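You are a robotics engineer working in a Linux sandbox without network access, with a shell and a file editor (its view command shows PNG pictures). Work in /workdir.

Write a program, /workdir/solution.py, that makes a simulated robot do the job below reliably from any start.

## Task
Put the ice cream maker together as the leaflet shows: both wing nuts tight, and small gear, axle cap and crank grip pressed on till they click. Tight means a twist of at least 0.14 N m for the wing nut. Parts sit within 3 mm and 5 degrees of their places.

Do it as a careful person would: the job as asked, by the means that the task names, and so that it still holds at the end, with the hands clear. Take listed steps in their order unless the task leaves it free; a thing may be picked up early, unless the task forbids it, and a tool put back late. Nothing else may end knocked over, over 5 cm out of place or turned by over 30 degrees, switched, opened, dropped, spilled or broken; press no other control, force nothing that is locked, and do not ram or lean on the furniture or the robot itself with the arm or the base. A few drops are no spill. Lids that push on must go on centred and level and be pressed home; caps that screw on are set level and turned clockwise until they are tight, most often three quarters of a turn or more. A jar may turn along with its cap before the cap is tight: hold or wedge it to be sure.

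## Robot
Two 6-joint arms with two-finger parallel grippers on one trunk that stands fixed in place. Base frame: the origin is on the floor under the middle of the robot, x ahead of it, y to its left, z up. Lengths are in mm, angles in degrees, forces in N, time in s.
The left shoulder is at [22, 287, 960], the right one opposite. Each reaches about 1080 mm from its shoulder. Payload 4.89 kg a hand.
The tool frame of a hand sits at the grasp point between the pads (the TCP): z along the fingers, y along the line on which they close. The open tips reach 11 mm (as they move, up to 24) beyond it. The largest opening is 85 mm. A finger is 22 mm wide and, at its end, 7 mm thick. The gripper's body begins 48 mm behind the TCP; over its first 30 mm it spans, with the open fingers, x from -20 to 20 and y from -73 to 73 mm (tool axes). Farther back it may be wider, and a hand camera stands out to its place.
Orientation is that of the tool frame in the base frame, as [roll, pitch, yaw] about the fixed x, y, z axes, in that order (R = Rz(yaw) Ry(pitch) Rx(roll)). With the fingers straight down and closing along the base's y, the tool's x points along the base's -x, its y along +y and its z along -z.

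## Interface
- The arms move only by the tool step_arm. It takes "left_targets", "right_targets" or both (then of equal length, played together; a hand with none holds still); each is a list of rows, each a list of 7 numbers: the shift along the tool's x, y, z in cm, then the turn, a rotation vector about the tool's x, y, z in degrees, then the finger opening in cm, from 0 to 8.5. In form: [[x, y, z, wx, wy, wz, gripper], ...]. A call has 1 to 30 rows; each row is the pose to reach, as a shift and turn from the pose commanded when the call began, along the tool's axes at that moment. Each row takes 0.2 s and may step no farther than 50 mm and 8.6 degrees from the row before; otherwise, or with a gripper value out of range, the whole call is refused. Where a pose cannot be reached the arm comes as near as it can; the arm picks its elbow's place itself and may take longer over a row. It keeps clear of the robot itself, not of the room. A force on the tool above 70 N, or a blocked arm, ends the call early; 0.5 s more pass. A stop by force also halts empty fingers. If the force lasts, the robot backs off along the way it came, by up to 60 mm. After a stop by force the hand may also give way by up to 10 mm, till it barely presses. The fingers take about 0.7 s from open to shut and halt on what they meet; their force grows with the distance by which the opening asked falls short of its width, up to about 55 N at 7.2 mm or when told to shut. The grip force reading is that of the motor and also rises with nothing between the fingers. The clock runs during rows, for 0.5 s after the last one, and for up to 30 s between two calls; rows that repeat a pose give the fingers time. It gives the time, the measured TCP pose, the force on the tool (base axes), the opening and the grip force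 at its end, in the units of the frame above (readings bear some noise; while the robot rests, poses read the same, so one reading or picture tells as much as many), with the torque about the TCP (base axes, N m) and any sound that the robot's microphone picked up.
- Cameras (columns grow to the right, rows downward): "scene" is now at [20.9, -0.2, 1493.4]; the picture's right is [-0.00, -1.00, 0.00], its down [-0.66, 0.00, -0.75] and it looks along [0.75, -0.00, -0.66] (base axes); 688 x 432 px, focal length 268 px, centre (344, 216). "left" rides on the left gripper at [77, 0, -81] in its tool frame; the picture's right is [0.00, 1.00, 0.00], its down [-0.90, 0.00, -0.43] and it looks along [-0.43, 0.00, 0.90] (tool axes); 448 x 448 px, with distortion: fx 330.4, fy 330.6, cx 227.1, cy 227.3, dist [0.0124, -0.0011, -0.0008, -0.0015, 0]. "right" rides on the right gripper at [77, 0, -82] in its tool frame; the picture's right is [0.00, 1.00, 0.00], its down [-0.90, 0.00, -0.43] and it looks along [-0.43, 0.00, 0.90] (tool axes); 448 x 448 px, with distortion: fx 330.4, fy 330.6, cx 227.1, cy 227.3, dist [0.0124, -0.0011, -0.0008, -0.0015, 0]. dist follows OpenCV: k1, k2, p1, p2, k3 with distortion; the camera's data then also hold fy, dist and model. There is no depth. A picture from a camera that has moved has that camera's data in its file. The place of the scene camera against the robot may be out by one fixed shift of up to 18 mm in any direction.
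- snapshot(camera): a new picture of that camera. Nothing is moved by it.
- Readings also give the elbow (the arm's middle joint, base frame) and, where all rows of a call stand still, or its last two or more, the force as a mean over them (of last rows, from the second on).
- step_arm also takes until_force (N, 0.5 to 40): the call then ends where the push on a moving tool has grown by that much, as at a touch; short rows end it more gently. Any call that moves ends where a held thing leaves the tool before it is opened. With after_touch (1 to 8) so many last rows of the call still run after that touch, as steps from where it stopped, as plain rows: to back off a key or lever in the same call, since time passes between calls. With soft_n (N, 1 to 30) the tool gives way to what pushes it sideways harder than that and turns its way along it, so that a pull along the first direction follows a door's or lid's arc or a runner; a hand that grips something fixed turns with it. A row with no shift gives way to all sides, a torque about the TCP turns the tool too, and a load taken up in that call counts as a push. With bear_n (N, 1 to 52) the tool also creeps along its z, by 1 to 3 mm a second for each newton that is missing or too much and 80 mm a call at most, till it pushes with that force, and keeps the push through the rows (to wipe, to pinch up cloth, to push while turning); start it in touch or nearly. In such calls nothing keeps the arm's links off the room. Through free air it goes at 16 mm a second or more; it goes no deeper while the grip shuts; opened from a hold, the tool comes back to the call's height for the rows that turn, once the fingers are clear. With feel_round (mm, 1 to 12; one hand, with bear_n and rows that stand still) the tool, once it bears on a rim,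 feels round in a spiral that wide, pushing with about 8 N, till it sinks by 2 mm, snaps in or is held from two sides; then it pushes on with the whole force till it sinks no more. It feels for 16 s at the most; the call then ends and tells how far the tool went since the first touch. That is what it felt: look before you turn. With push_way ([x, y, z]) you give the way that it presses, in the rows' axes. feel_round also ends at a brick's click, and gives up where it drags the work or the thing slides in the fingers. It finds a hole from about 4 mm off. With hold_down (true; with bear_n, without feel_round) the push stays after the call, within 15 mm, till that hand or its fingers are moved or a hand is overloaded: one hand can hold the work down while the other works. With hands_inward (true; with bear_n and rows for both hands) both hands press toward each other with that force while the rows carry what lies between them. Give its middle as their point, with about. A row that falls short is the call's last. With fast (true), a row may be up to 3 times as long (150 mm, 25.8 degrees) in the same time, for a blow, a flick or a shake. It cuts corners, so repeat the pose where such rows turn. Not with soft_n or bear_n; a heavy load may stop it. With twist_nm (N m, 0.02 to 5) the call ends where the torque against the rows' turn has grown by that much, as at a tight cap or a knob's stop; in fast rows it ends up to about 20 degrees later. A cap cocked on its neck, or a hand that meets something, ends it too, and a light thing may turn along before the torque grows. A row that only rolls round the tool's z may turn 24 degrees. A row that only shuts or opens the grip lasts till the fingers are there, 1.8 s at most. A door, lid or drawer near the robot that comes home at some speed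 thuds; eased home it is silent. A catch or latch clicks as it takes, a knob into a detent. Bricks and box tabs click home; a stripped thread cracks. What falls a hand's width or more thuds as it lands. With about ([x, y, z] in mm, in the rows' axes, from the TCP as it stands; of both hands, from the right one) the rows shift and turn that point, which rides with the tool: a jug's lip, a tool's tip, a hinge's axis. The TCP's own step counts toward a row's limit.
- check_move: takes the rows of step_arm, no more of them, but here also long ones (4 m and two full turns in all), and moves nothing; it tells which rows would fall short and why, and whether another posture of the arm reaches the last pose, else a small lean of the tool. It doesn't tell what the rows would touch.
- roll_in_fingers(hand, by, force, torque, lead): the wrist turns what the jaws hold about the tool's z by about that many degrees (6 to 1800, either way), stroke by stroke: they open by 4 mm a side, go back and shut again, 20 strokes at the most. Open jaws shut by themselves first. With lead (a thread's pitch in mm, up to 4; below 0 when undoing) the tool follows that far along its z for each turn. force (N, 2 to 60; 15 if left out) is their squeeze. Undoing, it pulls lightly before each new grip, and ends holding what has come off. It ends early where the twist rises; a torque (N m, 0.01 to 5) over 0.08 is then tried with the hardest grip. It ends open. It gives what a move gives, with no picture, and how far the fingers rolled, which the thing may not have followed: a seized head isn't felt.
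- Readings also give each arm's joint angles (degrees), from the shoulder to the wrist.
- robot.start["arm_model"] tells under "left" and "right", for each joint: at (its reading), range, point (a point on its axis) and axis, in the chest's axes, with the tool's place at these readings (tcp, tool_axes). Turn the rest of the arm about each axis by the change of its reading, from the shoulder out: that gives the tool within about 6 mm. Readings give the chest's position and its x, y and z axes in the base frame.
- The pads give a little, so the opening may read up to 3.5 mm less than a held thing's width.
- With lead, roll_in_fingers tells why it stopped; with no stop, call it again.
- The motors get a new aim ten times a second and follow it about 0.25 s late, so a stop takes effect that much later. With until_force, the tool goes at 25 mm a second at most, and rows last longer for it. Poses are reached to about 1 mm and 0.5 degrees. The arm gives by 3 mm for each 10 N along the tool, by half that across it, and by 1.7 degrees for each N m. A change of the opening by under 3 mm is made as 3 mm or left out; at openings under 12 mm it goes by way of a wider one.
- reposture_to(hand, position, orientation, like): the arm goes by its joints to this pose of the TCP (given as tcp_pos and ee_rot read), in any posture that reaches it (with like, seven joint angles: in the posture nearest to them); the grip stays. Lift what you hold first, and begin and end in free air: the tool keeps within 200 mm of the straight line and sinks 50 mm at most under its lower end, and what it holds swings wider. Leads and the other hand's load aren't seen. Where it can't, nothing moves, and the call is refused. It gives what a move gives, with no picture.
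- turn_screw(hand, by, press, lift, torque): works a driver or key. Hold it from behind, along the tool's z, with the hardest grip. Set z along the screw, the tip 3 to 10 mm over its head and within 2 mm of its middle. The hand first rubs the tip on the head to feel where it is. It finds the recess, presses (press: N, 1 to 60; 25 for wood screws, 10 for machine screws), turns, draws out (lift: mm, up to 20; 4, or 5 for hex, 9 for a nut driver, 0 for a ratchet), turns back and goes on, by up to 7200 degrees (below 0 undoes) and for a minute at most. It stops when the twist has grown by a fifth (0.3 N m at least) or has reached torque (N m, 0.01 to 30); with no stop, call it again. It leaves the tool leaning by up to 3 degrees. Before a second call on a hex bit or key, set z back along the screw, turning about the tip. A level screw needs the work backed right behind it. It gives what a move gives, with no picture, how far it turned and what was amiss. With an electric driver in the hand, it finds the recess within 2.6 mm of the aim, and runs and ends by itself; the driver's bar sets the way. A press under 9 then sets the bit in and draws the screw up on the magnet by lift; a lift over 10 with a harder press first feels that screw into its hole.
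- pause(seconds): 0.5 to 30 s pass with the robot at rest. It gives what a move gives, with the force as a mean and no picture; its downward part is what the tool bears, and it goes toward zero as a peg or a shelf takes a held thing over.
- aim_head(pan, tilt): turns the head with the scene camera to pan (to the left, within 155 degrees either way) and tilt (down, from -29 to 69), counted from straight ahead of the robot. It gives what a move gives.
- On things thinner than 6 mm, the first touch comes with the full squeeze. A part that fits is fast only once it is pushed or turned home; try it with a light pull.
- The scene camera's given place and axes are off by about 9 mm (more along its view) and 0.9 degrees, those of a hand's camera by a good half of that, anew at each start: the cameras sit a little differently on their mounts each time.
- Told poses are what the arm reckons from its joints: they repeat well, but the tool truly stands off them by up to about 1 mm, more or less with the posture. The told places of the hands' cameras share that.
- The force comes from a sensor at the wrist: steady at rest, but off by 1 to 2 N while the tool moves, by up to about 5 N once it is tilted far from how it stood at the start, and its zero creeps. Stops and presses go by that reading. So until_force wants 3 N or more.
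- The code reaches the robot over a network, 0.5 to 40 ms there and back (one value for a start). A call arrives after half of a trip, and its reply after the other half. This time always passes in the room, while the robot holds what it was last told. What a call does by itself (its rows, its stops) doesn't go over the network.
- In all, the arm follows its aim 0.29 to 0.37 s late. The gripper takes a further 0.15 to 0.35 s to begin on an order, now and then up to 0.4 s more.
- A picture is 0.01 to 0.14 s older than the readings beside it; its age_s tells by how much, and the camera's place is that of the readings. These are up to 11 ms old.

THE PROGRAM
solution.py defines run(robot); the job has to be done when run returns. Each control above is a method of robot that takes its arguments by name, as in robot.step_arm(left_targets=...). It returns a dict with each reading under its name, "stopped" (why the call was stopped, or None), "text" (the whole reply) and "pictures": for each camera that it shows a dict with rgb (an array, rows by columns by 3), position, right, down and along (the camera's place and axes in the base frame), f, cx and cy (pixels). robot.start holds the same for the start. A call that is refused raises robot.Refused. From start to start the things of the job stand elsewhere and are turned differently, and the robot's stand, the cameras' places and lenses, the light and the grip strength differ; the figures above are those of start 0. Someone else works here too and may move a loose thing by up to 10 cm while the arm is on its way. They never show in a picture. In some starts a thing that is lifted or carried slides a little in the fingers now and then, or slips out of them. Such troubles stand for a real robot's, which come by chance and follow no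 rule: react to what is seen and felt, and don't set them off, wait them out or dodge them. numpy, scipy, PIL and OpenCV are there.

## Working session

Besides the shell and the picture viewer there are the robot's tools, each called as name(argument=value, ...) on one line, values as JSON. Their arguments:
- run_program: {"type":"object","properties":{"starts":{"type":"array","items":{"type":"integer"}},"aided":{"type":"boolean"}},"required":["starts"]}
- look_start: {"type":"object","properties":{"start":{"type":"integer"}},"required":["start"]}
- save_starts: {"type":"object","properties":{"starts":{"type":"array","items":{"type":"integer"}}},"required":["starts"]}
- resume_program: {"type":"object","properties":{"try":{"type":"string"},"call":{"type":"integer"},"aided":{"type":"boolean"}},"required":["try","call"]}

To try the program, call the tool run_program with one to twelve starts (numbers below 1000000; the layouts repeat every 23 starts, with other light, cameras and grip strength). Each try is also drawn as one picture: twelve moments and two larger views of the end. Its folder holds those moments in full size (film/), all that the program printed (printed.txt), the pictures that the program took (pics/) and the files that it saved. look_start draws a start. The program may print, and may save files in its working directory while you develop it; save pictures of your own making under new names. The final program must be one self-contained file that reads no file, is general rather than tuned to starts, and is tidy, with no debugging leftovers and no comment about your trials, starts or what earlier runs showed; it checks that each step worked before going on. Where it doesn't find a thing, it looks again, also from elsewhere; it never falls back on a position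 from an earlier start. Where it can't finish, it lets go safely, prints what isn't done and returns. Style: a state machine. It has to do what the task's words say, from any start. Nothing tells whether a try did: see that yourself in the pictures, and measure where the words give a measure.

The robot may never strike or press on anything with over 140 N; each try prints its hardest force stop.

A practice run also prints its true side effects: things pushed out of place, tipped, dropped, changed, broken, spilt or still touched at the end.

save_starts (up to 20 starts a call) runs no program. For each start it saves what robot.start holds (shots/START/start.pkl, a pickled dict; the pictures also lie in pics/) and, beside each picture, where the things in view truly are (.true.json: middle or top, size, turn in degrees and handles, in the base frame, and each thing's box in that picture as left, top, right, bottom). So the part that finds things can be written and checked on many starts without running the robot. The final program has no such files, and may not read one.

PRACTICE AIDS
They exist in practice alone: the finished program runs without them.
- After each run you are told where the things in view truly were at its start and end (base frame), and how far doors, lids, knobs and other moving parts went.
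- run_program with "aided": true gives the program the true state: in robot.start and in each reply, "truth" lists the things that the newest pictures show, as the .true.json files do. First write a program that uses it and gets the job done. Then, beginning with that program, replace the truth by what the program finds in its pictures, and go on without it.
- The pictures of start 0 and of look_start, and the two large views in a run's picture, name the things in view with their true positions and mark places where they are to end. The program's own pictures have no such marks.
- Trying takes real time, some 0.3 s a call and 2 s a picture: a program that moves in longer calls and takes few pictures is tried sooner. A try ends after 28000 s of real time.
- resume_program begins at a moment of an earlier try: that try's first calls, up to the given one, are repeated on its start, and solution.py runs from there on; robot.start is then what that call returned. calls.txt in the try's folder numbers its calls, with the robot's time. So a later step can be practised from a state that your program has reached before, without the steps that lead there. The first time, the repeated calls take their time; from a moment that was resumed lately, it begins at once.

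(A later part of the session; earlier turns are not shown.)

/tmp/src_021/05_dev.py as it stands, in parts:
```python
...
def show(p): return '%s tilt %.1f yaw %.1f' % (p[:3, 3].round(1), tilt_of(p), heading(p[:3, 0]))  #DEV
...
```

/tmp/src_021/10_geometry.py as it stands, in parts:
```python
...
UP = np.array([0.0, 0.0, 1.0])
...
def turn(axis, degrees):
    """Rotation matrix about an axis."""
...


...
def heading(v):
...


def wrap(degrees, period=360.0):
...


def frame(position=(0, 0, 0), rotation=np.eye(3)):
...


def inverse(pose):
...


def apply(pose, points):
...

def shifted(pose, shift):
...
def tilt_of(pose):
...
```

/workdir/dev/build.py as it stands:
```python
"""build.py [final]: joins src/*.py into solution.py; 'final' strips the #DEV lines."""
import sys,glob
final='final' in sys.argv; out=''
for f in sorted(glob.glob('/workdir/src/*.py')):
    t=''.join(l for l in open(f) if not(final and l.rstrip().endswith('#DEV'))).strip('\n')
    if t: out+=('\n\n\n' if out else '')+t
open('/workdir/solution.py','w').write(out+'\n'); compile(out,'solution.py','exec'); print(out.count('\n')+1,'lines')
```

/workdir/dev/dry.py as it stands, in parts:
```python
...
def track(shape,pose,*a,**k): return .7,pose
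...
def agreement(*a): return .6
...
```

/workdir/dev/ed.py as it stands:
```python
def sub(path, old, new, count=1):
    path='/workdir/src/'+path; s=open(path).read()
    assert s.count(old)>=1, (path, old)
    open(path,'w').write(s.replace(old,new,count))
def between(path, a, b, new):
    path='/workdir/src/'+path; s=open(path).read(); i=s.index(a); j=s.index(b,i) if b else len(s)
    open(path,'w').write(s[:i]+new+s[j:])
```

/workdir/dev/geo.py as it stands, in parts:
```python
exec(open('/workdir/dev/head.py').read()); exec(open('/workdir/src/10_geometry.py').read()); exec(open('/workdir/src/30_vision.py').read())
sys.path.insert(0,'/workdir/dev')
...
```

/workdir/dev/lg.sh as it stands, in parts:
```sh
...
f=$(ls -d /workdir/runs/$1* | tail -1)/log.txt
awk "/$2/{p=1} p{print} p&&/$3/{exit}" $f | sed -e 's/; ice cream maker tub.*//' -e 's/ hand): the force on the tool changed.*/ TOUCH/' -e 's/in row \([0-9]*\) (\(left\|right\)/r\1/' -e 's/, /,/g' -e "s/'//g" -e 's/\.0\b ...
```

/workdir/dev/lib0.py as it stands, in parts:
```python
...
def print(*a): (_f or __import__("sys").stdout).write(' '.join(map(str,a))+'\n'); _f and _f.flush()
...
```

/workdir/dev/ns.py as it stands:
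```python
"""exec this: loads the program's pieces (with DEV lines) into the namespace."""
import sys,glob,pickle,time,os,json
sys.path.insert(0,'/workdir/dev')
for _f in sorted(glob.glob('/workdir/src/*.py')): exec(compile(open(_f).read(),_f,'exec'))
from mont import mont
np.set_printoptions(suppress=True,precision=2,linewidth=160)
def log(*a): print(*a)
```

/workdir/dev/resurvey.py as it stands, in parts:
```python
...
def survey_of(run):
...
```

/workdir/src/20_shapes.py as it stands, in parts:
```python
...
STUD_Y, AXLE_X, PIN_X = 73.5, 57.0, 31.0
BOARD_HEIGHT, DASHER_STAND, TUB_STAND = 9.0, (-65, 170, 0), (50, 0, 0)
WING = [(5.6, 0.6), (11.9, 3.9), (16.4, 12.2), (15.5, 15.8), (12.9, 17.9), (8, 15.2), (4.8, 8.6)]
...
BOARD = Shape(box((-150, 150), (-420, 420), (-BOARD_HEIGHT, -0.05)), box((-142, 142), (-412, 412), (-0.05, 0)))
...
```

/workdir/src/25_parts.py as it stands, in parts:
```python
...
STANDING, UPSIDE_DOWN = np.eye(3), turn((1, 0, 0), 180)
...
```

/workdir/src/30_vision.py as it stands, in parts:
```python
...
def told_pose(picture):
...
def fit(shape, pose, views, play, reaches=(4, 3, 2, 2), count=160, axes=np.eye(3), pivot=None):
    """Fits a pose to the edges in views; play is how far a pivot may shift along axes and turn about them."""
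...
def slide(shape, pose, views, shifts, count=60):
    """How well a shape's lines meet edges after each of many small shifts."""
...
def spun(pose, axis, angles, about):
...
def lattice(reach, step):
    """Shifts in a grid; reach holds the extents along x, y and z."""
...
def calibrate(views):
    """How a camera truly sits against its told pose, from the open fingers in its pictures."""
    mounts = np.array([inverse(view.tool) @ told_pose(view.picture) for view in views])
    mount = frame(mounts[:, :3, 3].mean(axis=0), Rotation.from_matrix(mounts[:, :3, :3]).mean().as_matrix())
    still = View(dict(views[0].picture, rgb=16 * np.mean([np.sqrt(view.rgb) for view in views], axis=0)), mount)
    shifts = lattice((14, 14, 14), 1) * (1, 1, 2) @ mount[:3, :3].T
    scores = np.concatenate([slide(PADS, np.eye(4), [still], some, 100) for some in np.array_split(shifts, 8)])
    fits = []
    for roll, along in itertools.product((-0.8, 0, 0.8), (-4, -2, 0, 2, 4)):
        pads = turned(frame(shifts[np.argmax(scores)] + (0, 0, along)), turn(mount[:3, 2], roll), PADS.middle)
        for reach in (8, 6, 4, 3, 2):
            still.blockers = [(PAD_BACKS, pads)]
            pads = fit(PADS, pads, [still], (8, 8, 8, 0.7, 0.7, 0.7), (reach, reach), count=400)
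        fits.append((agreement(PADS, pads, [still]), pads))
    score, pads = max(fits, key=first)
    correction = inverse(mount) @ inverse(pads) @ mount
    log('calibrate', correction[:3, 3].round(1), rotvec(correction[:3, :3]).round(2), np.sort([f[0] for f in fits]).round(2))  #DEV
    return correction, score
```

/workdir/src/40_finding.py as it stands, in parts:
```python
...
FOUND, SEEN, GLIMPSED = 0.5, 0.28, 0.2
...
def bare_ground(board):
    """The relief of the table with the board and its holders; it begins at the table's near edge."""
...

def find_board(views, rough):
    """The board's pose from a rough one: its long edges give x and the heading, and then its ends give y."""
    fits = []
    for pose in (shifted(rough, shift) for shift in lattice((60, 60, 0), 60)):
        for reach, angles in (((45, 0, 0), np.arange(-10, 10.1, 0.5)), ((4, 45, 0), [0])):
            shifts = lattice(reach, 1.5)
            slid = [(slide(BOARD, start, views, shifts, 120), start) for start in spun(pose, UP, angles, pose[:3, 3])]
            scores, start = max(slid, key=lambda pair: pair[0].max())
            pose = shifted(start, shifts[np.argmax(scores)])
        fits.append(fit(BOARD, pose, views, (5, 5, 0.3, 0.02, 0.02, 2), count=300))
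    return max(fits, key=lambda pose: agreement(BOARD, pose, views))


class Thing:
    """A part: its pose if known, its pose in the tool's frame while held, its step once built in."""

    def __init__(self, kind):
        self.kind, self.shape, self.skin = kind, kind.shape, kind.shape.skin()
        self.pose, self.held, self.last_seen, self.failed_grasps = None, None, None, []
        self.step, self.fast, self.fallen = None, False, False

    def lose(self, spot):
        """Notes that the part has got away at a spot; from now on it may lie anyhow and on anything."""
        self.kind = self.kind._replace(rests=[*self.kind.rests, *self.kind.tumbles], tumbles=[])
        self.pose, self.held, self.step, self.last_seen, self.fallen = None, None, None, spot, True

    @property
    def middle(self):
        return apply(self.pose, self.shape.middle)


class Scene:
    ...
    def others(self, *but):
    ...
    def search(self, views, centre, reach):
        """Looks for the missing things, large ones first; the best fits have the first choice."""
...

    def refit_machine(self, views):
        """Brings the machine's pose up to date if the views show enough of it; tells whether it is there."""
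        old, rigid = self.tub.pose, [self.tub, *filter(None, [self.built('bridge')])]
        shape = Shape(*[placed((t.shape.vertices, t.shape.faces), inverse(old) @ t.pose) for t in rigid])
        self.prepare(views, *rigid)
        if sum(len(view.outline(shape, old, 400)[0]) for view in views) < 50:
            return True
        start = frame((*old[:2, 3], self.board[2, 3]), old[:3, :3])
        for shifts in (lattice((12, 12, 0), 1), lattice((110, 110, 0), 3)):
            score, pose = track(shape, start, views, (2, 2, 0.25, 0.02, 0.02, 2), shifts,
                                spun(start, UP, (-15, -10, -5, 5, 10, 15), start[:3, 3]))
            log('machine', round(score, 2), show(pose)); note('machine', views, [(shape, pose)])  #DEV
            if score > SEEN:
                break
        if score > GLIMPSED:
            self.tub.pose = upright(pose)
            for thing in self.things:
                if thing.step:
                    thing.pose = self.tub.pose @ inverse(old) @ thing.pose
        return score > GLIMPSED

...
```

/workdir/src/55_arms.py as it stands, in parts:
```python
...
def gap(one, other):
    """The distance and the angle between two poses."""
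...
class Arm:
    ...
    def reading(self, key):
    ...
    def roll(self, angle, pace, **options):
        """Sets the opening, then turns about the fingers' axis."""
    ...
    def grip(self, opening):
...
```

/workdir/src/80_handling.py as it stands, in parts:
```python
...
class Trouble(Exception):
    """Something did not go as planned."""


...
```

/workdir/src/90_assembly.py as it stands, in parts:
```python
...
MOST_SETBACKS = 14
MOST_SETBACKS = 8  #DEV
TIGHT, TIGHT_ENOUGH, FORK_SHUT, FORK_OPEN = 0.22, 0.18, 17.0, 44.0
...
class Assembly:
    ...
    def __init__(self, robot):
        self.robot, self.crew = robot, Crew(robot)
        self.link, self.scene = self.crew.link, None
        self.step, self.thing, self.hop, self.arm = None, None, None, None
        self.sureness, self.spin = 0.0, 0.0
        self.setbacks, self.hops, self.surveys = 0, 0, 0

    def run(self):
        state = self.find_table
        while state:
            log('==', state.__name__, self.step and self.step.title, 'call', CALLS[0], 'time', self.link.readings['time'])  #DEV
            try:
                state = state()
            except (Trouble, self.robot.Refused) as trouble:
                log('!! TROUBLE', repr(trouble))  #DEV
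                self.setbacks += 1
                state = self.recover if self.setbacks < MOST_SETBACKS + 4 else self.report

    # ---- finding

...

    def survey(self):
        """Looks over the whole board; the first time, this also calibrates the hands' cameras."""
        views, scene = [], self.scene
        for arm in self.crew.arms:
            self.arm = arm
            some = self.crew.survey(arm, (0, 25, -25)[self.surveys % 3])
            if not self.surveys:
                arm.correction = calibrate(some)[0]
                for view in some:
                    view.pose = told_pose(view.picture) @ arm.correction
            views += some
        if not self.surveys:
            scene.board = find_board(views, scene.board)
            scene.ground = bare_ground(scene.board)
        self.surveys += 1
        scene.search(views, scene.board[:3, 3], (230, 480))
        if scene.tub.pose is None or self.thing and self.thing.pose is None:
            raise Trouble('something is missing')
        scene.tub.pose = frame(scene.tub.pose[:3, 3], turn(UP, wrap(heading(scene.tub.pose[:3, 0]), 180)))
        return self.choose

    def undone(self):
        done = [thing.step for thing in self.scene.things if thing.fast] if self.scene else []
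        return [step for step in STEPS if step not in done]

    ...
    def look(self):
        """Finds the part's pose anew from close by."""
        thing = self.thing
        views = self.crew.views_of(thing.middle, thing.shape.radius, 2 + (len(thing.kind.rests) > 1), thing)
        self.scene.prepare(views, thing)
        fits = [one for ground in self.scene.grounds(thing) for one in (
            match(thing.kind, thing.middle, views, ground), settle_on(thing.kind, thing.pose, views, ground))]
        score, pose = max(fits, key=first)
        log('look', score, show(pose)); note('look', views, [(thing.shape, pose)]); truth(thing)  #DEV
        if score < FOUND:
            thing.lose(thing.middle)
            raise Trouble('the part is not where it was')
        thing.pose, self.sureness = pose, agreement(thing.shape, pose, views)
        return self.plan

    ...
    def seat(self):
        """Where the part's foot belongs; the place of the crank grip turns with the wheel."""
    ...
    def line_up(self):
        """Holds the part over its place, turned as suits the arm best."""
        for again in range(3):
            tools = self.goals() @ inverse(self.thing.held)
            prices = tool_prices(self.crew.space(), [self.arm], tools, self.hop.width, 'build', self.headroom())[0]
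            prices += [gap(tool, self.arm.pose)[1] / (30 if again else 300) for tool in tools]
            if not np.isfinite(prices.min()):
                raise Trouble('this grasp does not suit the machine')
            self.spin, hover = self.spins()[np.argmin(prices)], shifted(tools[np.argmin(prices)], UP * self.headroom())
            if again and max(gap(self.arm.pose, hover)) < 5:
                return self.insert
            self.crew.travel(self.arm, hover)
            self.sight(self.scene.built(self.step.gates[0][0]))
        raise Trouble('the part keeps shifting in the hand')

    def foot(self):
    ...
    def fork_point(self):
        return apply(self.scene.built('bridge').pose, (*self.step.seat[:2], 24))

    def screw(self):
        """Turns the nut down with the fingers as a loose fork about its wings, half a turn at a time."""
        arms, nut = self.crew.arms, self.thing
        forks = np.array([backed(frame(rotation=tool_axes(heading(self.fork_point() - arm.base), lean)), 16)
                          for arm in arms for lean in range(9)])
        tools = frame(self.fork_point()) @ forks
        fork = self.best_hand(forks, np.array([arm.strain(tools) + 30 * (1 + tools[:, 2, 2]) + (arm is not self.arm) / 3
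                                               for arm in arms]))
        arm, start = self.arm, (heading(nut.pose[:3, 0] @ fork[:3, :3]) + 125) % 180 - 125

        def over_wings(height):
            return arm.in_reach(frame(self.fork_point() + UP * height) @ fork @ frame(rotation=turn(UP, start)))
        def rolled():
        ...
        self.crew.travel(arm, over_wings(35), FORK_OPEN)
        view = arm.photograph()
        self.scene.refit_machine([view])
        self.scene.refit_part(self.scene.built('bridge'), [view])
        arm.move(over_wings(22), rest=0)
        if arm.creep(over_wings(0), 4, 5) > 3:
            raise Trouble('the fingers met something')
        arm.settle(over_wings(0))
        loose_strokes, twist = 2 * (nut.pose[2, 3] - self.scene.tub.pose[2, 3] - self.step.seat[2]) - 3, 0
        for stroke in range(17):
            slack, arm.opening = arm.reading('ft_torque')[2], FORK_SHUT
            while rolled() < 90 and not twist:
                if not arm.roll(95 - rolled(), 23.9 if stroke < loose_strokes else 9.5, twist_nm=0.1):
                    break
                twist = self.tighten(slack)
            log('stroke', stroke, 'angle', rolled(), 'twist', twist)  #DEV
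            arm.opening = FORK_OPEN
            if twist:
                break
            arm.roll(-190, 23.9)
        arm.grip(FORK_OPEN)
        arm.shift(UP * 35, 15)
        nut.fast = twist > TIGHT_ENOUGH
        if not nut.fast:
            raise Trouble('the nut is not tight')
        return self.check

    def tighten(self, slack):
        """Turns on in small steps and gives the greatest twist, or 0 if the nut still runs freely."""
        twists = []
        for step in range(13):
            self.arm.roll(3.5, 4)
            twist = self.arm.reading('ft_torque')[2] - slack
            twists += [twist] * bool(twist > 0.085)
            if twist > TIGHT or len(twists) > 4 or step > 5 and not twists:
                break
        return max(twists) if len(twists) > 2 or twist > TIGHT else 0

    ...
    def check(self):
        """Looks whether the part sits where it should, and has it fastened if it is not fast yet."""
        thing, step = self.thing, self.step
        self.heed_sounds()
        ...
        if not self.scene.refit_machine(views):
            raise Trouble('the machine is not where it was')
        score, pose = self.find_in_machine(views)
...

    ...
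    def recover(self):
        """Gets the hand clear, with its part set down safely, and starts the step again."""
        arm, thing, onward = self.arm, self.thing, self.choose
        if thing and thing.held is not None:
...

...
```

```bash
cd /workdir; cat > dev/t_board.py <<'E'
exec(open('/workdir/dev/resurvey.py').read().split("if __name__")[0])
def log(*a): pass
def single(views, pose):
    for reach, angles in (((110, 0, 0), np.arange(-10, 10.1, 0.5)), ((4, 110, 0), [0])):
        shifts = lattice(reach, 1.5)
        slid = [(slide(BOARD, start, views, shifts, 120), start) for start in spun(pose, UP, angles, pose[:3, 3])]
        scores, start = max(slid, key=lambda pair: pair[0].max())
        pose = shifted(start, shifts[np.argmax(scores)])
    return fit(BOARD, pose, views, (5, 5, 0.3, 0.02, 0.02, 2), count=300)
rng=np.random.default_rng(int(sys.argv[1]))
for run in sys.argv[2:]:
    V,scene=survey_of(run); B=scene.board; out=[]
    for k in range(6):
        a=rng.uniform(0,7); d=np.array([np.cos(a),np.sin(a),0])*rng.choice([8,30,60,100]); a=rng.uniform(-1,1)*rng.choice([2,8])
        old=B@frame(d,turn(UP,a)); t0=time.time(); p=find_board(V,old); t=time.time()-t0; q=single(V,old)
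        out.append('%.1f/%.1f'%tuple(np.abs(apply(x,BOARD.vertices)-apply(B,BOARD.vertices)).max() for x in (p,q)))
    print(run[-3:],*out,'%.1fs'%t,flush=True)
E
(python3 dev/t_board.py 0 026_start139 026_start142 026_start144 026_start148 026_start150 026_start151 025_start123 025_start126 > /tmp/a.txt &  python3 dev/t_board.py 1 026_start154 026_start155 026_start156 026_start157 026_start158 026_start160 025_start133 025_start136 > /tmp/b.txt; wait); cat /tmp/a.txt /tmp/b.txt
```

```text
139 0.1/0.1 0.1/0.1 0.1/0.1 0.1/0.1 0.1/0.1 0.1/0.1 4.2s
142 0.2/0.2 0.2/0.2 0.2/0.2 0.2/0.2 0.2/0.2 0.2/0.2 3.5s
144 0.3/0.3 0.3/0.3 0.3/0.3 0.3/0.3 0.3/0.3 0.3/0.3 3.6s
148 0.1/0.1 0.1/0.1 0.1/0.1 0.1/0.1 0.1/0.1 0.1/0.1 3.9s
150 0.3/0.3 0.3/0.3 0.3/0.3 0.3/0.3 0.3/0.3 0.3/0.3 3.7s
151 0.2/0.2 0.2/0.2 0.2/0.2 0.2/0.2 0.2/0.2 0.2/0.2 3.5s
123 0.3/0.3 0.3/0.3 0.3/0.3 0.3/0.3 0.3/0.3 0.3/0.3 3.7s
126 0.2/0.2 0.2/0.2 0.2/0.2 0.2/0.2 0.2/0.2 0.2/0.2 4.2s
154 0.1/0.1 0.1/0.1 0.1/0.1 0.1/0.1 0.1/0.1 0.1/0.1 3.8s
155 0.1/0.1 0.1/0.1 0.1/0.1 0.1/0.1 0.1/0.1 0.1/0.1 3.5s
156 0.2/0.2 0.2/0.2 0.2/0.2 0.2/0.2 0.2/0.2 0.2/0.2 3.6s
157 0.1/0.1 0.1/0.1 0.1/0.1 0.1/0.1 0.1/0.1 0.1/0.1 3.7s
158 0.3/0.3 0.3/0.3 0.3/0.3 0.3/0.3 0.3/0.3 0.3/0.3 3.7s
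160 0.1/0.1 0.1/0.1 0.1/0.1 0.1/0.1 0.1/0.1 0.1/0.1 3.5s
133 0.1/0.1 0.1/0.1 0.1/0.1 0.1/0.1 0.1/0.1 0.1/0.1 4.1s
136 0.1/0.1 0.1/0.1 0.1/0.1 0.1/0.1 0.1/0.1 0.1/0.1 3.8s
```

```bash
cd /workdir; for r in 144 150 155 156 160; do echo "--- $r"; grep -n "TROUBLE" runs/026_start$r/log.txt | cut -c1-100; done
```

```text
--- 144
136:!! TROUBLE Trouble('the part is not in the hand')
240:!! TROUBLE Trouble('the part finds no way in')
--- 150
127:!! TROUBLE Trouble('the part finds no way in')
441:!! TROUBLE Trouble('the move was cut short: stopped in row 6 (left hand): the held thing left th
--- 155
55:!! TROUBLE Trouble('the move was cut short: stopped in row 8 (right hand): the held thing left th
232:!! TROUBLE Trouble('the part has moved')
242:!! TROUBLE Trouble('the part is not where it was')
337:!! TROUBLE Trouble('the part keeps shifting in the hand')
483:!! TROUBLE Trouble('the fingers met something')
613:!! TROUBLE Trouble('the machine is not where it was')
658:!! TROUBLE Trouble('the machine is not where it was')
667:!! TROUBLE Trouble('the machine is not where it was')
--- 156
49:!! TROUBLE Trouble('the fingers met something')
58:!! TROUBLE Trouble('the part is not where it was')
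--- 160
623:!! TROUBLE Trouble('the part is not in the hand')
```

```bash
cd /workdir; c() { sed -n "$2p" runs/026_start$1/log.txt | grep -v '  track' | sed -e 's/; ice cream maker tub.*//' -e 's/ hand): the force on the tool changed.*/ TOUCH/' -e 's/in row \([0-9]*\) (\(left\|right\)/r\1/' -e 's/, /,/g' -e "s/'//g" -e 's/\.0\b//g' -e 's/until_force: /uf/' -e 's/  */ /g' -e 's/T\[[^]]*\] //' | cut -c1-150; }; c 144 178,204 ; echo ...; c 144 232,256
```

```text
 push [0.81 0.02] foot 90.32
 . 111 [220.2] l n8 {uf4} p[889.5,51.9,887.8] F[-0.1,-0.9,-0.1] w22 r6 TOUCH
peck 1 off [-0.27 0.22] foot 90.62 gate 90
 . 112 [222] l n5 {uf10} p[889.5,51.9,887.7] F[-0.4,-0.9,0.8] w22 r5 TOUCH
 push [-0.27 0.22] foot 90.52
 . 113 [223.2] l n3 p[889.4,51.9,891.5] F[-0.3,-0.5,-1.3] w22 
held 0.57 slip [-3.79 -0.28 0.02] moved [0. 0.91 7.73] [-0.19 -0.62 0.38] [890.5 50.8 860.7] tilt 0.6 yaw 104.2 #29
 truth can cover [889,53,862] yaw -98 tilt 2 z [850,874]
machine 0.33 [890.3 49.3 758.7] tilt 0 yaw 0.1 #30
 base can 0.26 [-0.5 0.7 11.4] tilt 0.6 yaw 90.8 #31
 . 115 [224.4] l n2 p[890.5,50.9,890.9] F[0.1,-0.4,-0.9] w22 
 . 116 [226.3] l n12 {uf4} p[889.9,50.3,885.8] F[0.2,-1.2,-1.1] w22 r7 TOUCH
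peck 2 off [-0. -0.66] foot 96.3 gate 90
 . 117 [228.4] l n9 {uf10} p[889.9,50.3,883] F[-0.2,-1.1,1.2] w22 r8 TOUCH
 push [-0.04 -0.73] foot 93.5
 . 118 [229.6] l n8 {uf4} p[889.1,51,883.2] F[0.7,-2.4,0.2] w22 r3 TOUCH
peck 3 off [-0.6 -0.22] foot 93.72 gate 90
 . 119 [231.4] l n8 {uf10} p[889.1,51.3,883.3] F[0.5,-1.6,0.5] w22 r7 TOUCH
 push [-0.68 0.17] foot 93.81
 . 120 [232.7] l n8 {uf4} p[889.6,51,883.1] F[0.1,-1.4,0.3] w22 r4 TOUCH
peck 4 off [-0.25 -0.09] foot 93.61 gate 90
 . 121 [234.4] l n7 {uf10} p[889.8,50.6,883.2] F[-0.3,-3.1,1] w22 r6 TOUCH
 push [-0.06 -0.44] foot 93.7
 . 122 [235.7] l n8 {uf4} p[890.6,51.1,882.9] F[-2.3,-2.8,1.6] w22 r4 TOUCH
peck 5 off [ 0.55 -0.05] foot 93.4 gate 90
 . 123 [237.4] l n7 {uf10} p[891,50.7,882.8] F[-1.5,-2.5,0.6] w22 r6 TOUCH
...
 . 136 [255.6] l n9 {uf4} p[889.5,52,883.5] F[1.1,-2.5,-0.1] w22 r4 TOUCH
peck 11 off [-0.03 0.01] foot 93.17 gate 90
 . 137 [257.5] l n7 {uf10} p[889.2,52.1,883.5] F[1,-1.6,0.6] w22 r7 TOUCH
 push [-0.21 0.09] foot 93.18
 . 138 [258.7] l n8 {uf4} p[887.7,51.8,883.7] F[2.1,-1.1,0.6] w22 r4 TOUCH
peck 12 off [-1.41 -0.19] foot 93.39 gate 90
 . 139 [260.5] l n7 {uf10} p[887.5,51.4,883.6] F[1.2,-1,0.5] w22 r6 TOUCH
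 push [-1.69 -0.67] foot 93.29
!! TROUBLE Trouble(the part finds no way in)
== recover can cover call 139 time 260.5
 . 140 [262.9] l n9 {uf15} p[887.5,52.1,918.4] F[-0.3,-0.4,-1.2] w22 
== set_down can cover call 140 time 262.9
 . 141 [264.2] l n3 p[887.9,52,983.3] F[-0.2,-0.1,-0.5] w22 
 . 142 [269.6] l n24 p[756.2,116.4,812.2] F[0.7,0.7,-0.3] w22 
 . 143 [271.6] l n12 {uf4} p[756,116.8,799.4] F[1.1,0.7,1.1] w22 r8 TOUCH
 . 144 [272.8] l n7 {uf7} p[756,116.6,799] F[0,0.4,0.8] w22 r3 TOUCH
set down [754.2 116.6 768.1] tilt 0.3 yaw -14.9
 . 145 [274.2] l n2 p[756,116.6,799] F[0.6,0.2,0.4] w35.2 
 . 146 [276] l n6 p[772.4,112.3,856.9] F[0.9,0.2,-0.1] w35.2 
== choose can cover call 146 time 276
== look can cover call 146 time 276
 . 147 [278] l n6 p[716.3,132.4,892.9] F[-0.2,-0.2,0.1] w84.8 
 . 149 [281.2] l n13 p[732.3,80.6,892.9] F[0.2,0.1,-0.2] w84.8 
look 0.96 [757.4 115.7 758.6] tilt 0.1 yaw 0.5 #35
 truth can cover [758,116,770] yaw 143 tilt 0 z [759,780]
```

```bash
cd /workdir; c() { sed -n "$2p" runs/026_start$1/log.txt | grep -v '  track' | sed -e 's/; ice cream maker tub.*//' -e 's/ hand): the force on the tool changed.*/ TOUCH/' -e 's/in row \([0-9]*\) (\(left\|right\)/r\1/' -e 's/, /,/g' -e "s/'//g" -e 's/\.0\b//g' -e 's/until_force: /uf/' -e 's/  */ /g' -e 's/T\[[^]]*\] //' | cut -c1-150; }; c 150 48,90 ; echo ...; c 150 120,128
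```

```text
 . 39 [88.5] l n13 {uf4.5} p[880.2,179.7,844.6] F[0.6,-1.2,0.7] w15.6 
 . 40 [90.2] l n2 p[880.1,179.7,844.6] F[0.5,-1.2,1] w4.7 
 . 41 [91.7] l n4 {uf15} p[880.6,180.4,858.2] F[0.2,-1,-0.2] w3.6 
== line_up cream can call 41 time 91.7
 . 42 [93.6] l n5 p[880.4,180.2,978.6] F[0.2,-1,-1.1] w3.6 
 . 43 [96.4] l n10 p[849.9,3,982.9] F[0.7,-1.1,-0.7] w3.6 
held 0.16 slip [0.3 0.4 0. ] moved [-0.4 -0.29 -0.06] [-0.63 0.72 0.04] [889.7 -1.6 897.3] tilt 0.8 yaw 89.5 #2
 truth cream can [890,-3,927] yaw -85 tilt 2 z [886,967]
machine 0.44 [889.8 -0. 759.3] tilt 0 yaw 0.2 #3
== insert cream can call 44 time 96.4
 . 45 [102.2] l n24 {uf5} p[849.4,3.2,871.7] F[0,-1,-1] w3.6 
held 0.12 slip [ 0.1 -0.11 -0. ] moved [ 0.11 -0.1 -0.02] [-0.09 0.18 0.11] [890.4 -0.4 786.6] tilt 0.3 yaw 89.7 #4
 truth cream can [889,-3,815] yaw -85 tilt 2 z [775,856]
machine 0.36 [890.2 0.3 759.3] tilt 0 yaw 0.1 #5
 . 47 [103.9] l n9 {uf4} p[849.1,2.8,867.4] F[0.1,-1.4,0.4] w3.6 r5 TOUCH
peck 0 off [-0.03 -0.86] foot 23.06 gate 20
 . 48 [105.7] l n8 {uf10} p[849.1,3.4,867] F[0.8,-1.1,0.9] w3.6 r6 TOUCH
 push [-0.03 -0.56] foot 22.67
 . 49 [107] l n8 {uf4} p[849.2,3.9,867] F[0.2,-1.5,1.7] w3.6 r4 TOUCH
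peck 1 off [-0.06 -0.17] foot 22.61 gate 20
 . 50 [108.9] l n8 {uf10} p[849.6,4.3,867] F[0.6,-1.8,1.7] w3.6 r7 TOUCH
 push [0.48 0.26] foot 22.67
 . 51 [110.2] l n3 p[849.3,3.4,870.7] F[0.7,-1.4,-0.4] w2.9 
held 0.16 slip [ 0.15 -0. 0. ] moved [ 0. -0.15 -0.03] [-0.2 -0.07 0.11] [890.1 -0.2 785.5] tilt 0.2 yaw 89.7 #6
 truth cream can [889,1,813] yaw -81 tilt 5 z [770,856]
machine 0.3 [890.5 0.5 759.3] tilt 0 yaw 0 #7
 . 53 [111.7] l n10 {uf4} p[850.4,4.3,870.4] F[0.5,-2.6,-0.2] w2.9 r3 TOUCH
peck 2 off [ 0.74 -0.37] foot 26.1 gate 20
 . 54 [113.6] l n10 {uf10} p[850,3.6,869.2] F[0.6,-3.1,0.6] w2.9 r7 TOUCH
 push [ 0.48 -0.82] foot 24.95
 . 55 [114.9] l n9 {uf4} p[849.9,4.7,870.3] F[-0.1,-4.2,0.5] w2.9 r4 TOUCH
peck 3 off [ 0.36 -0.09] foot 26.06 gate 20
 . 56 [116.8] l n10 {uf10} p[850.3,4.7,870.1] F[0.5,-5.2,1.3] w2.9 r7 TOUCH
 push [ 0.5 -0.08] foot 25.74
 . 57 [118.1] l n10 {uf4} p[849.3,5.9,869.4] F[0,-3.9,0.7] w2.9 r4 TOUCH
peck 4 off [-0.11 1.07] foot 25.23 gate 20
 . 58 [120] l n9 {uf10} p[849.2,5.1,868.5] F[-0.5,-4.4,2] w2.9 r7 TOUCH
 push [-0.34 0.16] foot 24.27
 . 59 [121.4] l n9 {uf4} p[848.2,6.5,868.2] F[0.7,-4,1.2] w2.9 r4 TOUCH
peck 5 off [-1.08 1.63] foot 24.09 gate 20
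...
peck 11 off [0.43 2.11] foot 24.62 gate 20
 . 74 [143.3] l n9 {uf10} p[849.5,8.6,868.9] F[-0.5,-4.7,1.7] w2.3 r6 TOUCH
 push [-0.07 3.34] foot 24.41
 . 75 [144.8] l n10 {uf4} p[848.4,5.9,869] F[0.9,-0.7,0.9] w2.3 r4 TOUCH
peck 12 off [-1.14 1.59] foot 24.48 gate 20
 . 76 [146.6] l n9 {uf10} p[848,5.5,868.6] F[1.4,-1.6,2.1] w2.3 r7 TOUCH
 push [-1.4 0.92] foot 24.16
!! TROUBLE Trouble(the part finds no way in)
== recover cream can call 76 time 146.6
```

```bash
cd /workdir; cat > dev/c.sh <<'E'
#!/bin/bash
# c.sh RUN FROM,TO : compact log lines by number
sed -n "$2p" $(ls -d /workdir/runs/$1* | tail -1)/log.txt | grep -v '  track' | sed -e 's/; ice cream maker tub.*//' -e 's/ hand): the force on the tool changed.*/ TOUCH/' -e 's/in row \([0-9]*\) (\(left\|right\)/r\1/' -e 's/, /,/g' -e "s/'//g" -e 's/\.0\b//g' -e 's/until_force: /uf/' -e 's/  */ /g' -e "${T:+#}s/T\[[^]]*\] //" | cut -c1-${3:-150}
E
chmod +x dev/c.sh; dev/c.sh 026_start155 305,338; echo; dev/c.sh 026_start155 470,484; echo; dev/c.sh 026_start156 40,59
```

```text
== plan left wing nut call 204 time 478.9
plan [708.3 -32.2 767.9] tilt 0 yaw 1.5 roll 0 1.93 right w 14 lean 7.99 to None
== pick left wing nut call 204 time 478.9
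 . 205 [481.7] r n1 p[720.7,-52.1,881.3] F[0.2,-1.6,-0.9] w85.2 
 . 206 [486.8] r n22 p[714.8,-32.2,845] F[0.4,-1.1,0.9] w25.6 
ready 0.53 of 0.58 [-0.4 0. 0. ] tilt 0.2 yaw -0.6 #37
 truth wing nut [707,-32,768] yaw 1 tilt 0 z [759,777]; wing nut [777,23,768] yaw 150 tilt 0 z [759,777]
 . 208 [490.5] r n14 {uf4.5} p[706.8,-31.9,785.1] F[-0.3,-1.2,0.1] w25.6 
 . 209 [492] r n2 p[706.8,-31.8,785.3] F[0,-0.8,0.4] w14 
 . 210 [493.5] r n4 {uf15} p[706.4,-31.9,799.6] F[-0.7,-1.7,-0.7] w14 
== line_up left wing nut call 210 time 493.5
 . 211 [495] r n3 p[706.2,-31.9,864.6] F[-0.6,-1.4,-0.1] w14 
 . 212 [499.5] r n19 p[841.9,-28.4,923.7] F[0.2,-1.6,0.4] w14 
held 0.42 slip [0.15 0.63 0. ] moved [ 0.63 0.12 -0.08] [-0.04 -0.03 0.08] [842.6 -29.2 897.3] tilt 0.2 yaw -90.5 #38
 truth wing nut [842,-28,907] yaw -91 tilt 0 z [897,916]; wing nut [777,23,768] yaw 150 tilt 0 z [759,777]
machine 0.4 [ 841.7 -101.2 759. ] tilt 0 yaw -0.5 #39
 base bridge 0.5 [ -0.6 -0.1 107.9] tilt 0.3 yaw 0.2 #40
 . 214 [500.8] r n1 p[841.2,-28.5,943.8] F[-0.7,-1.7,-0.3] w14 
 . 215 [502.9] r n7 p[841.3,-27.2,924] F[-0.1,-1,0.4] w14 
held 0.46 slip [-0.03 0.23 0. ] moved [ 0.22 -0.09 0.02] [-0.09 -0.05 0.15] [842. -28.3 897.6] tilt 0.3 yaw -105.8 #41
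 truth wing nut [841,-27,907] yaw -106 tilt 0 z [898,916]; wing nut [777,23,768] yaw 150 tilt 0 z [759,777]
machine 0.42 [ 841.9 -101.6 759. ] tilt 0 yaw -1 #42
 base bridge 0.49 [ -0.7 -0.2 107.9] tilt 0.3 yaw -0 #43
 . 217 [504.2] r n1 p[841.3,-27.5,943.4] F[-0.2,-1.2,-0.4] w14 
 . 218 [506.1] r n6 p[841.8,-27.3,923.6] F[-0.3,-0.8,0.9] w14 
held 0.48 slip [ 0.08 0.17 -0. ] moved [ 0.17 0.07 -0.04] [-0.02 -0.07 0.09] [842.8 -28.1 897.2] tilt 0.1 yaw -91.2 #44
 truth wing nut [841,-27,906] yaw -91 tilt 1 z [897,915]; wing nut [777,23,768] yaw 150 tilt 0 z [759,777]
machine 0.43 [ 841.7 -101.2 758.9] tilt 0 yaw -0.5 #45
 base bridge 0.49 [ -0.6 -0.3 107.9] tilt 0.3 yaw 0.1 #46
!! TROUBLE Trouble(the part keeps shifting in the hand)
== recover left wing nut call 219 time 506.1

 . 303 [734.3] l n19 p[745,-13.4,885.1] F[0.5,-0.4,-0.3] w85.2 
 . 304 [736.6] l n8 p[735.6,-29.9,881.1] F[0.4,0.1,-0.5] w85.2 
look 0.94 [776.5 23.1 759.1] tilt 0 yaw 150 #71
 truth wing nut [842,-27,885] yaw 150 tilt 0 z [876,894]; wing nut [777,23,768] yaw 150 tilt 0 z [759,777]
== plan right wing nut call 305 time 736.6
plan [776.5 23.1 768.1] tilt 0 yaw 150 roll 0 1.48 right w 14 lean 0.02 to None
== pick right wing nut call 305 time 736.6
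 . 306 [743.2] l n15 p[559.7,418.9,1031.6] F[0.1,-0.4,0.7] w85.2 
 . 307 [747.8] r n19 p[775.7,24.4,844.7] F[-0.7,-1.7,0.3] w25.2 
ready 0.49 of 0.64 [1.6 0.1 0. ] tilt 0.1 yaw 0.5 #72
 truth wing nut [842,-27,885] yaw 150 tilt 0 z [876,894]; wing nut [777,23,768] yaw 150 tilt 0 z [759,777]
 . 309 [751.1] r n14 {uf4.5} p[777.6,23.1,792.8] F[-0.5,-1.8,0.7] w25.2 r14 TOUCH
 . 310 [752.3] r n3 {uf7.5} p[778.6,22.8,792.1] F[-0.5,-1.6,0.6] w25.2 r3 TOUCH
!! TROUBLE Trouble(the fingers met something)
== recover right wing nut call 310 time 752.3

 truth cream can [854,265,798] yaw 12 tilt 0 z [759,837]
== plan cream can call 35 time 77.8
plan [854.3 265.2 798.4] tilt 0.1 yaw -3.8 roll 0 0.59 left w 4.5 lean 15.86 to None
== pick cream can call 35 time 77.8
 . 36 [80.5] l n9 p[854.2,310,902.5] F[0.5,0,-0.5] w15.6 
ready 0.56 of 0.54 [-0.1 -0.6 0. ] tilt 0.5 yaw 0.1 #1
 truth cream can [854,265,798] yaw 12 tilt 0 z [759,837]
 . 38 [83.4] l n14 {uf4.5} p[844.5,304.8,863.4] F[-0.1,0.6,0.8] w15.6 r11 TOUCH
 . 39 [84.4] l n5 {uf7.5} p[844.3,305,863.4] F[0.2,0.5,1.5] w15.6 r3 TOUCH
!! TROUBLE Trouble(the fingers met something)
== recover cream can call 39 time 84.4
 . 40 [86.8] l n6 {uf15} p[854.1,309.9,901.2] F[0.3,0.5,-1] w15.6 
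== choose cream can call 40 time 86.8
== look cream can call 40 time 86.8
 . 41 [88.8] l n6 p[803.4,257,936.2] F[-0.2,-0.2,0.1] w85 
 . 43 [92.1] l n13 p[838.1,313.7,935.9] F[-0.7,-0.1,-0.9] w85 
look 0.19 [828.6 282.9 759.3] tilt 0 yaw 2.2 #2
 truth cream can [802,326,798] yaw 10 tilt 0 z [759,837]
!! TROUBLE Trouble(the part is not where it was)
== recover cream can call 44 time 92.1
```

```bash
cd /workdir; dev/c.sh 026_start144 124,150; echo; dev/c.sh 026_start160 606,645
```

```text
 . 80 [166.5] l n10 p[874.8,448.5,892.2] F[-0.5,-0.5,-0.1] w85.2 
 . 82 [169.8] l n13 p[894.5,397.1,892.8] F[0.1,0,0.4] w85.2 
look 0.9 [915.6 434.5 758.5] tilt 0.1 yaw -0.7 #18
 truth can cover [916,435,770] yaw -130 tilt 0 z [759,780]
== plan can cover call 83 time 169.8
plan [915.6 434.5 769.3] tilt 0.1 yaw -0.7 roll 0 1.85 left w 23.6 lean 16.05 to None
== pick can cover call 83 time 169.8
 . 84 [172.2] l n7 p[917,453,854.6] F[-0.3,-0.4,-0.3] w34.8 
ready 0.66 of 0.59 [-0.4 -0.4 0.9] tilt 0.5 yaw -0.6 #19
 truth can cover [916,435,770] yaw -130 tilt 0 z [759,780]
 . 86 [175.5] l n13 {uf4.5} p[915.8,435.4,797.2] F[0.2,0.1,0] w34.8 
 . 87 [177.1] l n2 p[916,435.4,797.5] F[0,-0.5,0.1] w0 
!! TROUBLE Trouble(the part is not in the hand)
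== recover can cover call 87 time 177.1
 . 88 [178.7] l n2 p[916,435.4,797.5] F[-0.1,-0.3,0.1] w34.8 
 . 89 [181.1] l n5 {uf15} p[916.9,445.9,836.1] F[-0.3,-0.2,-0.8] w34.8 
== choose can cover call 89 time 181.1
== seek can cover call 89 time 181.1
 . 90 [183.1] l n6 p[907.6,381.7,979.4] F[0,0,-0.3] w85.2 
 . 92 [187.4] l n18 p[890.4,474,979] F[0.5,0,-0.1] w85.2 
 . 93 [188.6] l n3 p[889.7,479.2,979.1] F[0.1,-0.3,0.7] w85.2 
 . 95 [191.3] l n10 p[753.5,490.6,906.5] F[-0.8,-1,-0.4] w85.2 
 offer cover 0.88 0.56 [902. 406. 766.] [901.5 406.6 758.5] tilt 0.1 yaw -1.5 #20
 offer cover 0.36 0.12 [880. 450. 766.] [891.3 430.3 767.6] tilt 9.9 yaw -1.3 #21
 offer cover 0.88 0.56 [902. 406. 766.] [901.5 406.6 758.5] tilt 0.1 yaw -1.5 #22
 offer cover 0.27 0.05 [924. 362. 766.] [909.8 378.8 758.6] tilt 0 yaw -1.3 #23
found cover 0.88 [901.4 406.7 769.2] tilt 0.1 yaw -1.5 roll 0

 . 384 [854.9] l n12 p[560.3,419.6,1031.3] F[0,-0.5,-0.5] w85.1 
 . 385 [857.7] r n10 p[650.4,-164.6,856] F[0.1,0.1,-0.3] w85.1 
 . 387 [861] r n13 p[658.1,-141.3,855.8] F[0.4,0.8,-0.8] w85.1 
 . 389 [865.4] r n18 p[668.8,-170.2,854.5] F[0.2,0.8,0.3] w85.1 
 . 390 [867.3] r n6 p[671.9,-176.1,855.6] F[-0.1,0.4,1] w85.1 
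look 0.78 [ 668.6 -158.3 759.1] tilt 0 yaw 3.5 #86
 truth axle cap [668,-158,767] yaw -157 tilt 0 z [759,775]
== plan axle cap call 391 time 867.3
plan [ 668.6 -158.3 766.8] tilt 0 yaw 3.5 roll 0 1.5 left w 18.2 lean 8 to None
== pick axle cap call 391 time 867.3
 . 392 [872] r n16 p[559.7,-419.8,1031.1] F[0.8,0.7,-0.9] w85.1 
 . 393 [876.3] l n18 p[678.9,-162,846] F[0,0.7,-0.2] w29 
ready 0.78 of 0.44 [ 0.3 -0.3 0. ] tilt 0.2 yaw 0.2 #87
 truth axle cap [668,-158,767] yaw -157 tilt 0 z [759,775]
 . 395 [879.7] l n13 {uf4.5} p[670.7,-159.8,787.2] F[-0.2,0.8,0.2] w29 
 . 396 [880.8] l n2 p[671.8,-159.7,785.9] F[-0.5,0.9,0.5] w29 
 . 397 [882.2] l n2 p[671.8,-159.7,785.9] F[-0.4,0.7,0.5] w0 
!! TROUBLE Trouble(the part is not in the hand)
== recover axle cap call 397 time 882.2
 . 398 [883.7] l n2 p[671.8,-159.7,785.9] F[-0.1,1,0.8] w28.7 
 . 399 [886.2] l n6 {uf15} p[676.5,-161.4,826.4] F[-0.5,1.3,-0.7] w28.7 
== choose axle cap call 399 time 886.2
== seek axle cap call 399 time 886.2
 . 400 [890.7] l n18 p[560.4,419.9,1031.3] F[0.2,0.4,-0.4] w28.7 
 . 401 [893] r n8 p[619.2,-177.7,980.2] F[0,0.1,-0.1] w85.1 
 . 403 [897] r n16 p[646.1,-63.1,964.6] F[-0.1,-0.5,-1.1] w85.1 
 . 405 [900] r n11 p[503,-107.9,907.1] F[-0.6,0.2,-1.2] w85.1 
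 offer cap 0.88 0.54 [ 757. -175. 770.] [ 758.5 -175.8 759.3] tilt 0 yaw -2 #88
 offer cap 0.88 0.54 [ 745. -169. 770.] [ 758.4 -175.8 759.3] tilt 0 yaw -4.2 #89
 offer cap 0.88 0.54 [ 769. -181. 770.] [ 758.5 -175.8 759.3] tilt 0 yaw -1.6 #90
 offer cap 0.88 0.54 [ 745. -183. 770.] [ 758.4 -175.7 759.3] tilt 0 yaw -4.7 #91
 offer cap 0.88 0.54 [ 757. -175. 770.] [ 758.5 -175.8 759.3] tilt 0 yaw -2 #92
 offer cap 0.88 0.54 [ 745. -169. 770.] [ 758.4 -175.8 759.3] tilt 0 yaw -4.2 #93
 offer cap 0.88 0.54 [ 769. -181. 770.] [ 758.5 -175.8 759.3] tilt 0 yaw -1.6 #94
 offer cap 0.88 0.54 [ 745. -183. 770.] [ 758.4 -175.7 759.3] tilt 0 yaw -4.7 #95
found cap 0.88 [ 758.4 -175.7 767. ] tilt 0 yaw -4.7 roll -0
== look axle cap call 406 time 900
 . 407 [904.7] r n8 p[739.7,-167.9,856.3] F[0.1,0.6,-0.4] w85.1 
 . 409 [908.1] r n13 p[747.2,-191.5,856.7] F[-0.2,-0.4,0.5] w85.1 
 . 411 [911.4] r n13 p[771.8,-188.1,856.6] F[0.4,0.9,0.5] w85.1 
```

```bash
cd /workdir; cat > /tmp/e.py <<'E'
exec(open('/workdir/dev/ed.py').read())
between('40_finding.py','def find_board(','class Thing:','''def find_board(views, pose):
    """The board's pose from a rough one: its long edges give x and the heading, and then its ends give y."""
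    for reach, angles in (((110, 0, 0), np.arange(-10, 10.1, 0.5)), ((4, 110, 0), [0])):
        shifts = lattice(reach, 1.5)
        slid = [(slide(BOARD, start, views, shifts, 120), start) for start in spun(pose, UP, angles, pose[:3, 3])]
        scores, start = max(slid, key=lambda pair: pair[0].max())
        pose = shifted(start, shifts[np.argmax(scores)])
    return fit(BOARD, pose, views, (5, 5, 0.3, 0.02, 0.02, 2), count=300)


''')
sub('40_finding.py','''    def refit_machine(self, views):''','''    def refit_board(self, views):
        """Brings the board's pose up to date; the loose things on it go along."""
        old, self.board = self.board, find_board(views, self.board)
        self.ground = bare_ground(self.board)
        log('board', show(self.board))  #DEV
        for thing in self.others(self.tub):
            if not thing.step:
                thing.pose = self.board @ inverse(old) @ thing.pose

    def refit_machine(self, views):''')
sub('40_finding.py','''        for shifts in (lattice((12, 12, 0), 1), lattice((110, 110, 0), 3)):
            score, pose = track(shape, start, views, (2, 2, 0.25, 0.02, 0.02, 2), shifts,
                                spun(start, UP, (-15, -10, -5, 5, 10, 15), start[:3, 3]))
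''','''        for shifts, most in ((lattice((12, 12, 0), 1), 15), (lattice((110, 110, 0), 3), 45)):
            score, pose = track(shape, start, views, (2, 2, 0.25, 0.02, 0.02, 2), shifts,
                                spun(start, UP, set(range(-most, most + 1, 5)) - {0}, start[:3, 3]))
''')
sub('20_shapes.py','BOARD_HEIGHT, DASHER_STAND, TUB_STAND = 9.0, (-65, 170, 0), (50, 0, 0)','BOARD_HEIGHT, DASHER_STAND = 9.0, (-65, 170, 0)')
sub('80_handling.py','''    """Something did not go as planned."""
''','''    """Something did not go as planned; onward is the state to go on with, if that is not the usual one."""

    def __init__(self, message, onward=None):
        super().__init__(message)
        self.onward = onward
''')
A='90_assembly.py'
sub(A,'''        self.sureness, self.spin = 0.0, 0.0
''','''        self.sureness, self.spin, self.onward = 0.0, 0.0, None
''')
sub(A,'''                self.setbacks += 1
                state = self.recover if''','''                self.setbacks, self.onward = self.setbacks + 1, getattr(trouble, 'onward', None)
                state = self.recover if''')
between(A,'    def survey(self):','    def undone(self):','''    def overview(self):
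        """Pictures of the whole board; the first ones also serve to calibrate the hands' cameras."""
        views = []
        for self.arm in self.crew.arms:
            some = self.crew.survey(self.arm, (0, 25, -25)[self.surveys % 3])
            if not self.surveys:
                self.arm.correction = calibrate(some)
                for view in some:
                    view.pose = told_pose(view.picture) @ self.arm.correction
            views += some
        self.surveys += 1
        self.scene.refit_board(views)
        return views

    def survey(self):
        """Looks everywhere for the things that are missing."""
        views, scene = self.overview(), self.scene
        scene.search(views, scene.board[:3, 3], (230, 480))
        if scene.tub.pose is None or self.thing and self.thing.pose is None:
            raise Trouble('something is missing')
        scene.tub.pose = frame(scene.tub.pose[:3, 3], turn(UP, wrap(heading(scene.tub.pose[:3, 0]), 180)))
        return self.choose

    def get_bearings(self):
        """Finds the board and the machine anew, as a thing may be gone because all was pushed aside."""
        self.scene.refit_machine(self.overview())
        return self.choose

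''')
sub('30_vision.py','''    score, pads = max(fits, key=first)
''','''    pads = max(fits, key=first)[1]
''')
sub('30_vision.py','    return correction, score','    return correction')
sub(A,'''        if score < FOUND:
            thing.lose(thing.middle)
            raise Trouble('the part is not where it was')
        thing.pose, self.sureness = pose, agreement(thing.shape, pose, views)
''','''        self.sureness = agreement(thing.shape, pose, views)
        if score < FOUND or self.sureness < SEEN:
            thing.lose(thing.middle)
            raise Trouble('the part is not where it was', self.get_bearings)
        thing.pose = pose
''')
sub(A,'''            if again and max(gap(self.arm.pose, hover)) < 5:
                return self.insert
''','''            if again and max(gap(self.arm.pose, hover)) < 5:
                break
''')
sub(A,'''        raise Trouble('the part keeps shifting in the hand')
''','''        return self.insert
''')
sub(A,"raise Trouble('the machine is not where it was')","raise Trouble('the machine is not where it was', self.get_bearings)")
sub(A,'''            self.setbacks += 1
            log('!! TROUBLE out of place')  #DEV
            return self.plan if self.setbacks < MOST_SETBACKS else self.withdraw
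''','''            raise Trouble('the part is out of place', self.plan)
''')
sub(A,'arm, thing, onward = self.arm, self.thing, self.choose','arm, thing, onward = self.arm, self.thing, self.onward or self.choose')
# screwing
sub(A,'(*self.step.seat[:2], 24))','(*self.step.seat[:2], 15))')
sub(A,'- arm.base), lean)), 16)','- arm.base), lean)), 22)')
sub(A,'''"""Turns the nut down with the fingers as a loose fork about its wings, half a turn at a time."""''',
 '''"""Turns the nut down by half turns: with the fingers as a loose fork about its wings, at last in a grip."""''')
between(A,'        loose_strokes, twist = 2','        arm.grip(FORK_OPEN)\n','''        loose_strokes, twist = min(2 * (nut.pose[2, 3] - self.seat()[2, 3]) - 3, 10), 0
        log('screw lean', tilt_of(fork @ frame(rotation=UPSIDE_DOWN)), 'loose', loose_strokes)  #DEV
        for stroke in range(17):
            slack = arm.reading('ft_torque')[2]
            arm.opening, pace, end = (FORK_SHUT, 23.9, 95) if stroke < loose_strokes else (0, 9.5, 85)
            while rolled() < end - 5 and not twist:
                if not arm.roll(end - rolled(), pace, twist_nm=0.1):
                    break
                twist = self.tighten(slack)
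            log('stroke', stroke, 'angle', rolled(), 'twist', twist)  #DEV
            arm.opening = FORK_OPEN
            if twist:
                break
            arm.roll(-95 - end, 23.9)
''')
sub(A,'''        twists = []
        for step in range(13):''','''        twists, self.arm.opening = [], 0
        for step in range(13):''')
sub(A,'len(twists) > 4 or step > 5','len(twists) > 6 or step > 5')
E
python3 /tmp/e.py; grep -n "calibrate(" dev/*.py | head; python3 dev/build.py; cat dev/dry.py | head -30
```

```text
1978 lines
"""dry.py layout...: runs the state machine with blind stubs for vision and a trivial contact model."""
exec(open('/workdir/dev/ns.py').read()); exec(open('/workdir/dev/data.py').read())
from mock import Mock
def log(*a): LOG.append(' '.join(str(x) for x in a))
def note(*a): pass
def truth(t): pass
def track(shape,pose,*a,**k): return .7,pose
def fit(shape,pose,*a,**k): return pose
def agreement(*a): return .6
def sort_colours(*a): return {1:1}
def settle_on(kind,pose,*a): return .8,pose
def match(kind,spot,*a): return .9,JOB.thing.pose
class M(Mock):
    def step_arm(s,**kw):
        h='left' if 'left_targets' in kw else 'right'; rows=kw[h+'_targets']; s.st['text']=''; s.st['stopped']=None
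        for k in ('left','right'): s.st[k+'_ft_torque']=[0,0,0]
        if 'twist_nm' in kw:
            s.k=s.__dict__.get('k',0)+1
            if s.k%13==0: kw[h+'_targets']=rows[:4]; s.st['stopped']='twist'
        if len(rows)==2 and abs(rows[-1][5]-3.5)<1e-6: s.st[h+'_ft_torque']=[0,0,.3]
        if sys._getframe(3).f_code.co_name=='bear': s.st['text']='heard: snap'
        r=Mock.step_arm(s,**kw)
        if rows[-1][6]==0 and JOB.thing.step is None: r[h+'_width']=s.st[h+'_width']=JOB.hop.width
        return r
for i in map(int,sys.argv[1:]):
    LOG.clear(); m=M(i); JOB=Assembly(m); board,poses=pickle.load(open(RUNS[i]+'/scene.pkl','rb'))
    def find_table():
        JOB.scene=JOB.crew.scene=Scene(board)
        for t,p in zip(JOB.scene.things,poses): t.pose=p
        JOB.scene.tub.pose=frame(poses[0][:3,3],turn(UP,wrap(heading(poses[0][:3,0]),180)))
```

```bash
cd /workdir; cat > /tmp/e.py <<'E'
exec(open('/workdir/dev/ed.py').read())
A='90_assembly.py'
sub(A,'''        for self.arm in self.crew.arms:
            some = self.crew.survey(self.arm, (0, 25, -25)[self.surveys % 3])
            if not self.surveys:
                self.arm.correction = calibrate(some)
                for view in some:
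                    view.pose = told_pose(view.picture) @ self.arm.correction
''','''        for arm in self.crew.arms:
            self.arm = arm
            some = self.crew.survey(arm, (0, 25, -25)[self.surveys % 3])
            if not self.surveys:
                arm.correction = calibrate(some)
                for view in some:
                    view.pose = told_pose(view.picture) @ arm.correction
''')
E
python3 /tmp/e.py; python3 dev/build.py; timeout 300 python3 dev/dry.py 3 2>&1 | tail -5 | cut -c1-200
```

```text
1979 lines
3 time 787.2 calls 426 cpu 35 hops 14 []
```

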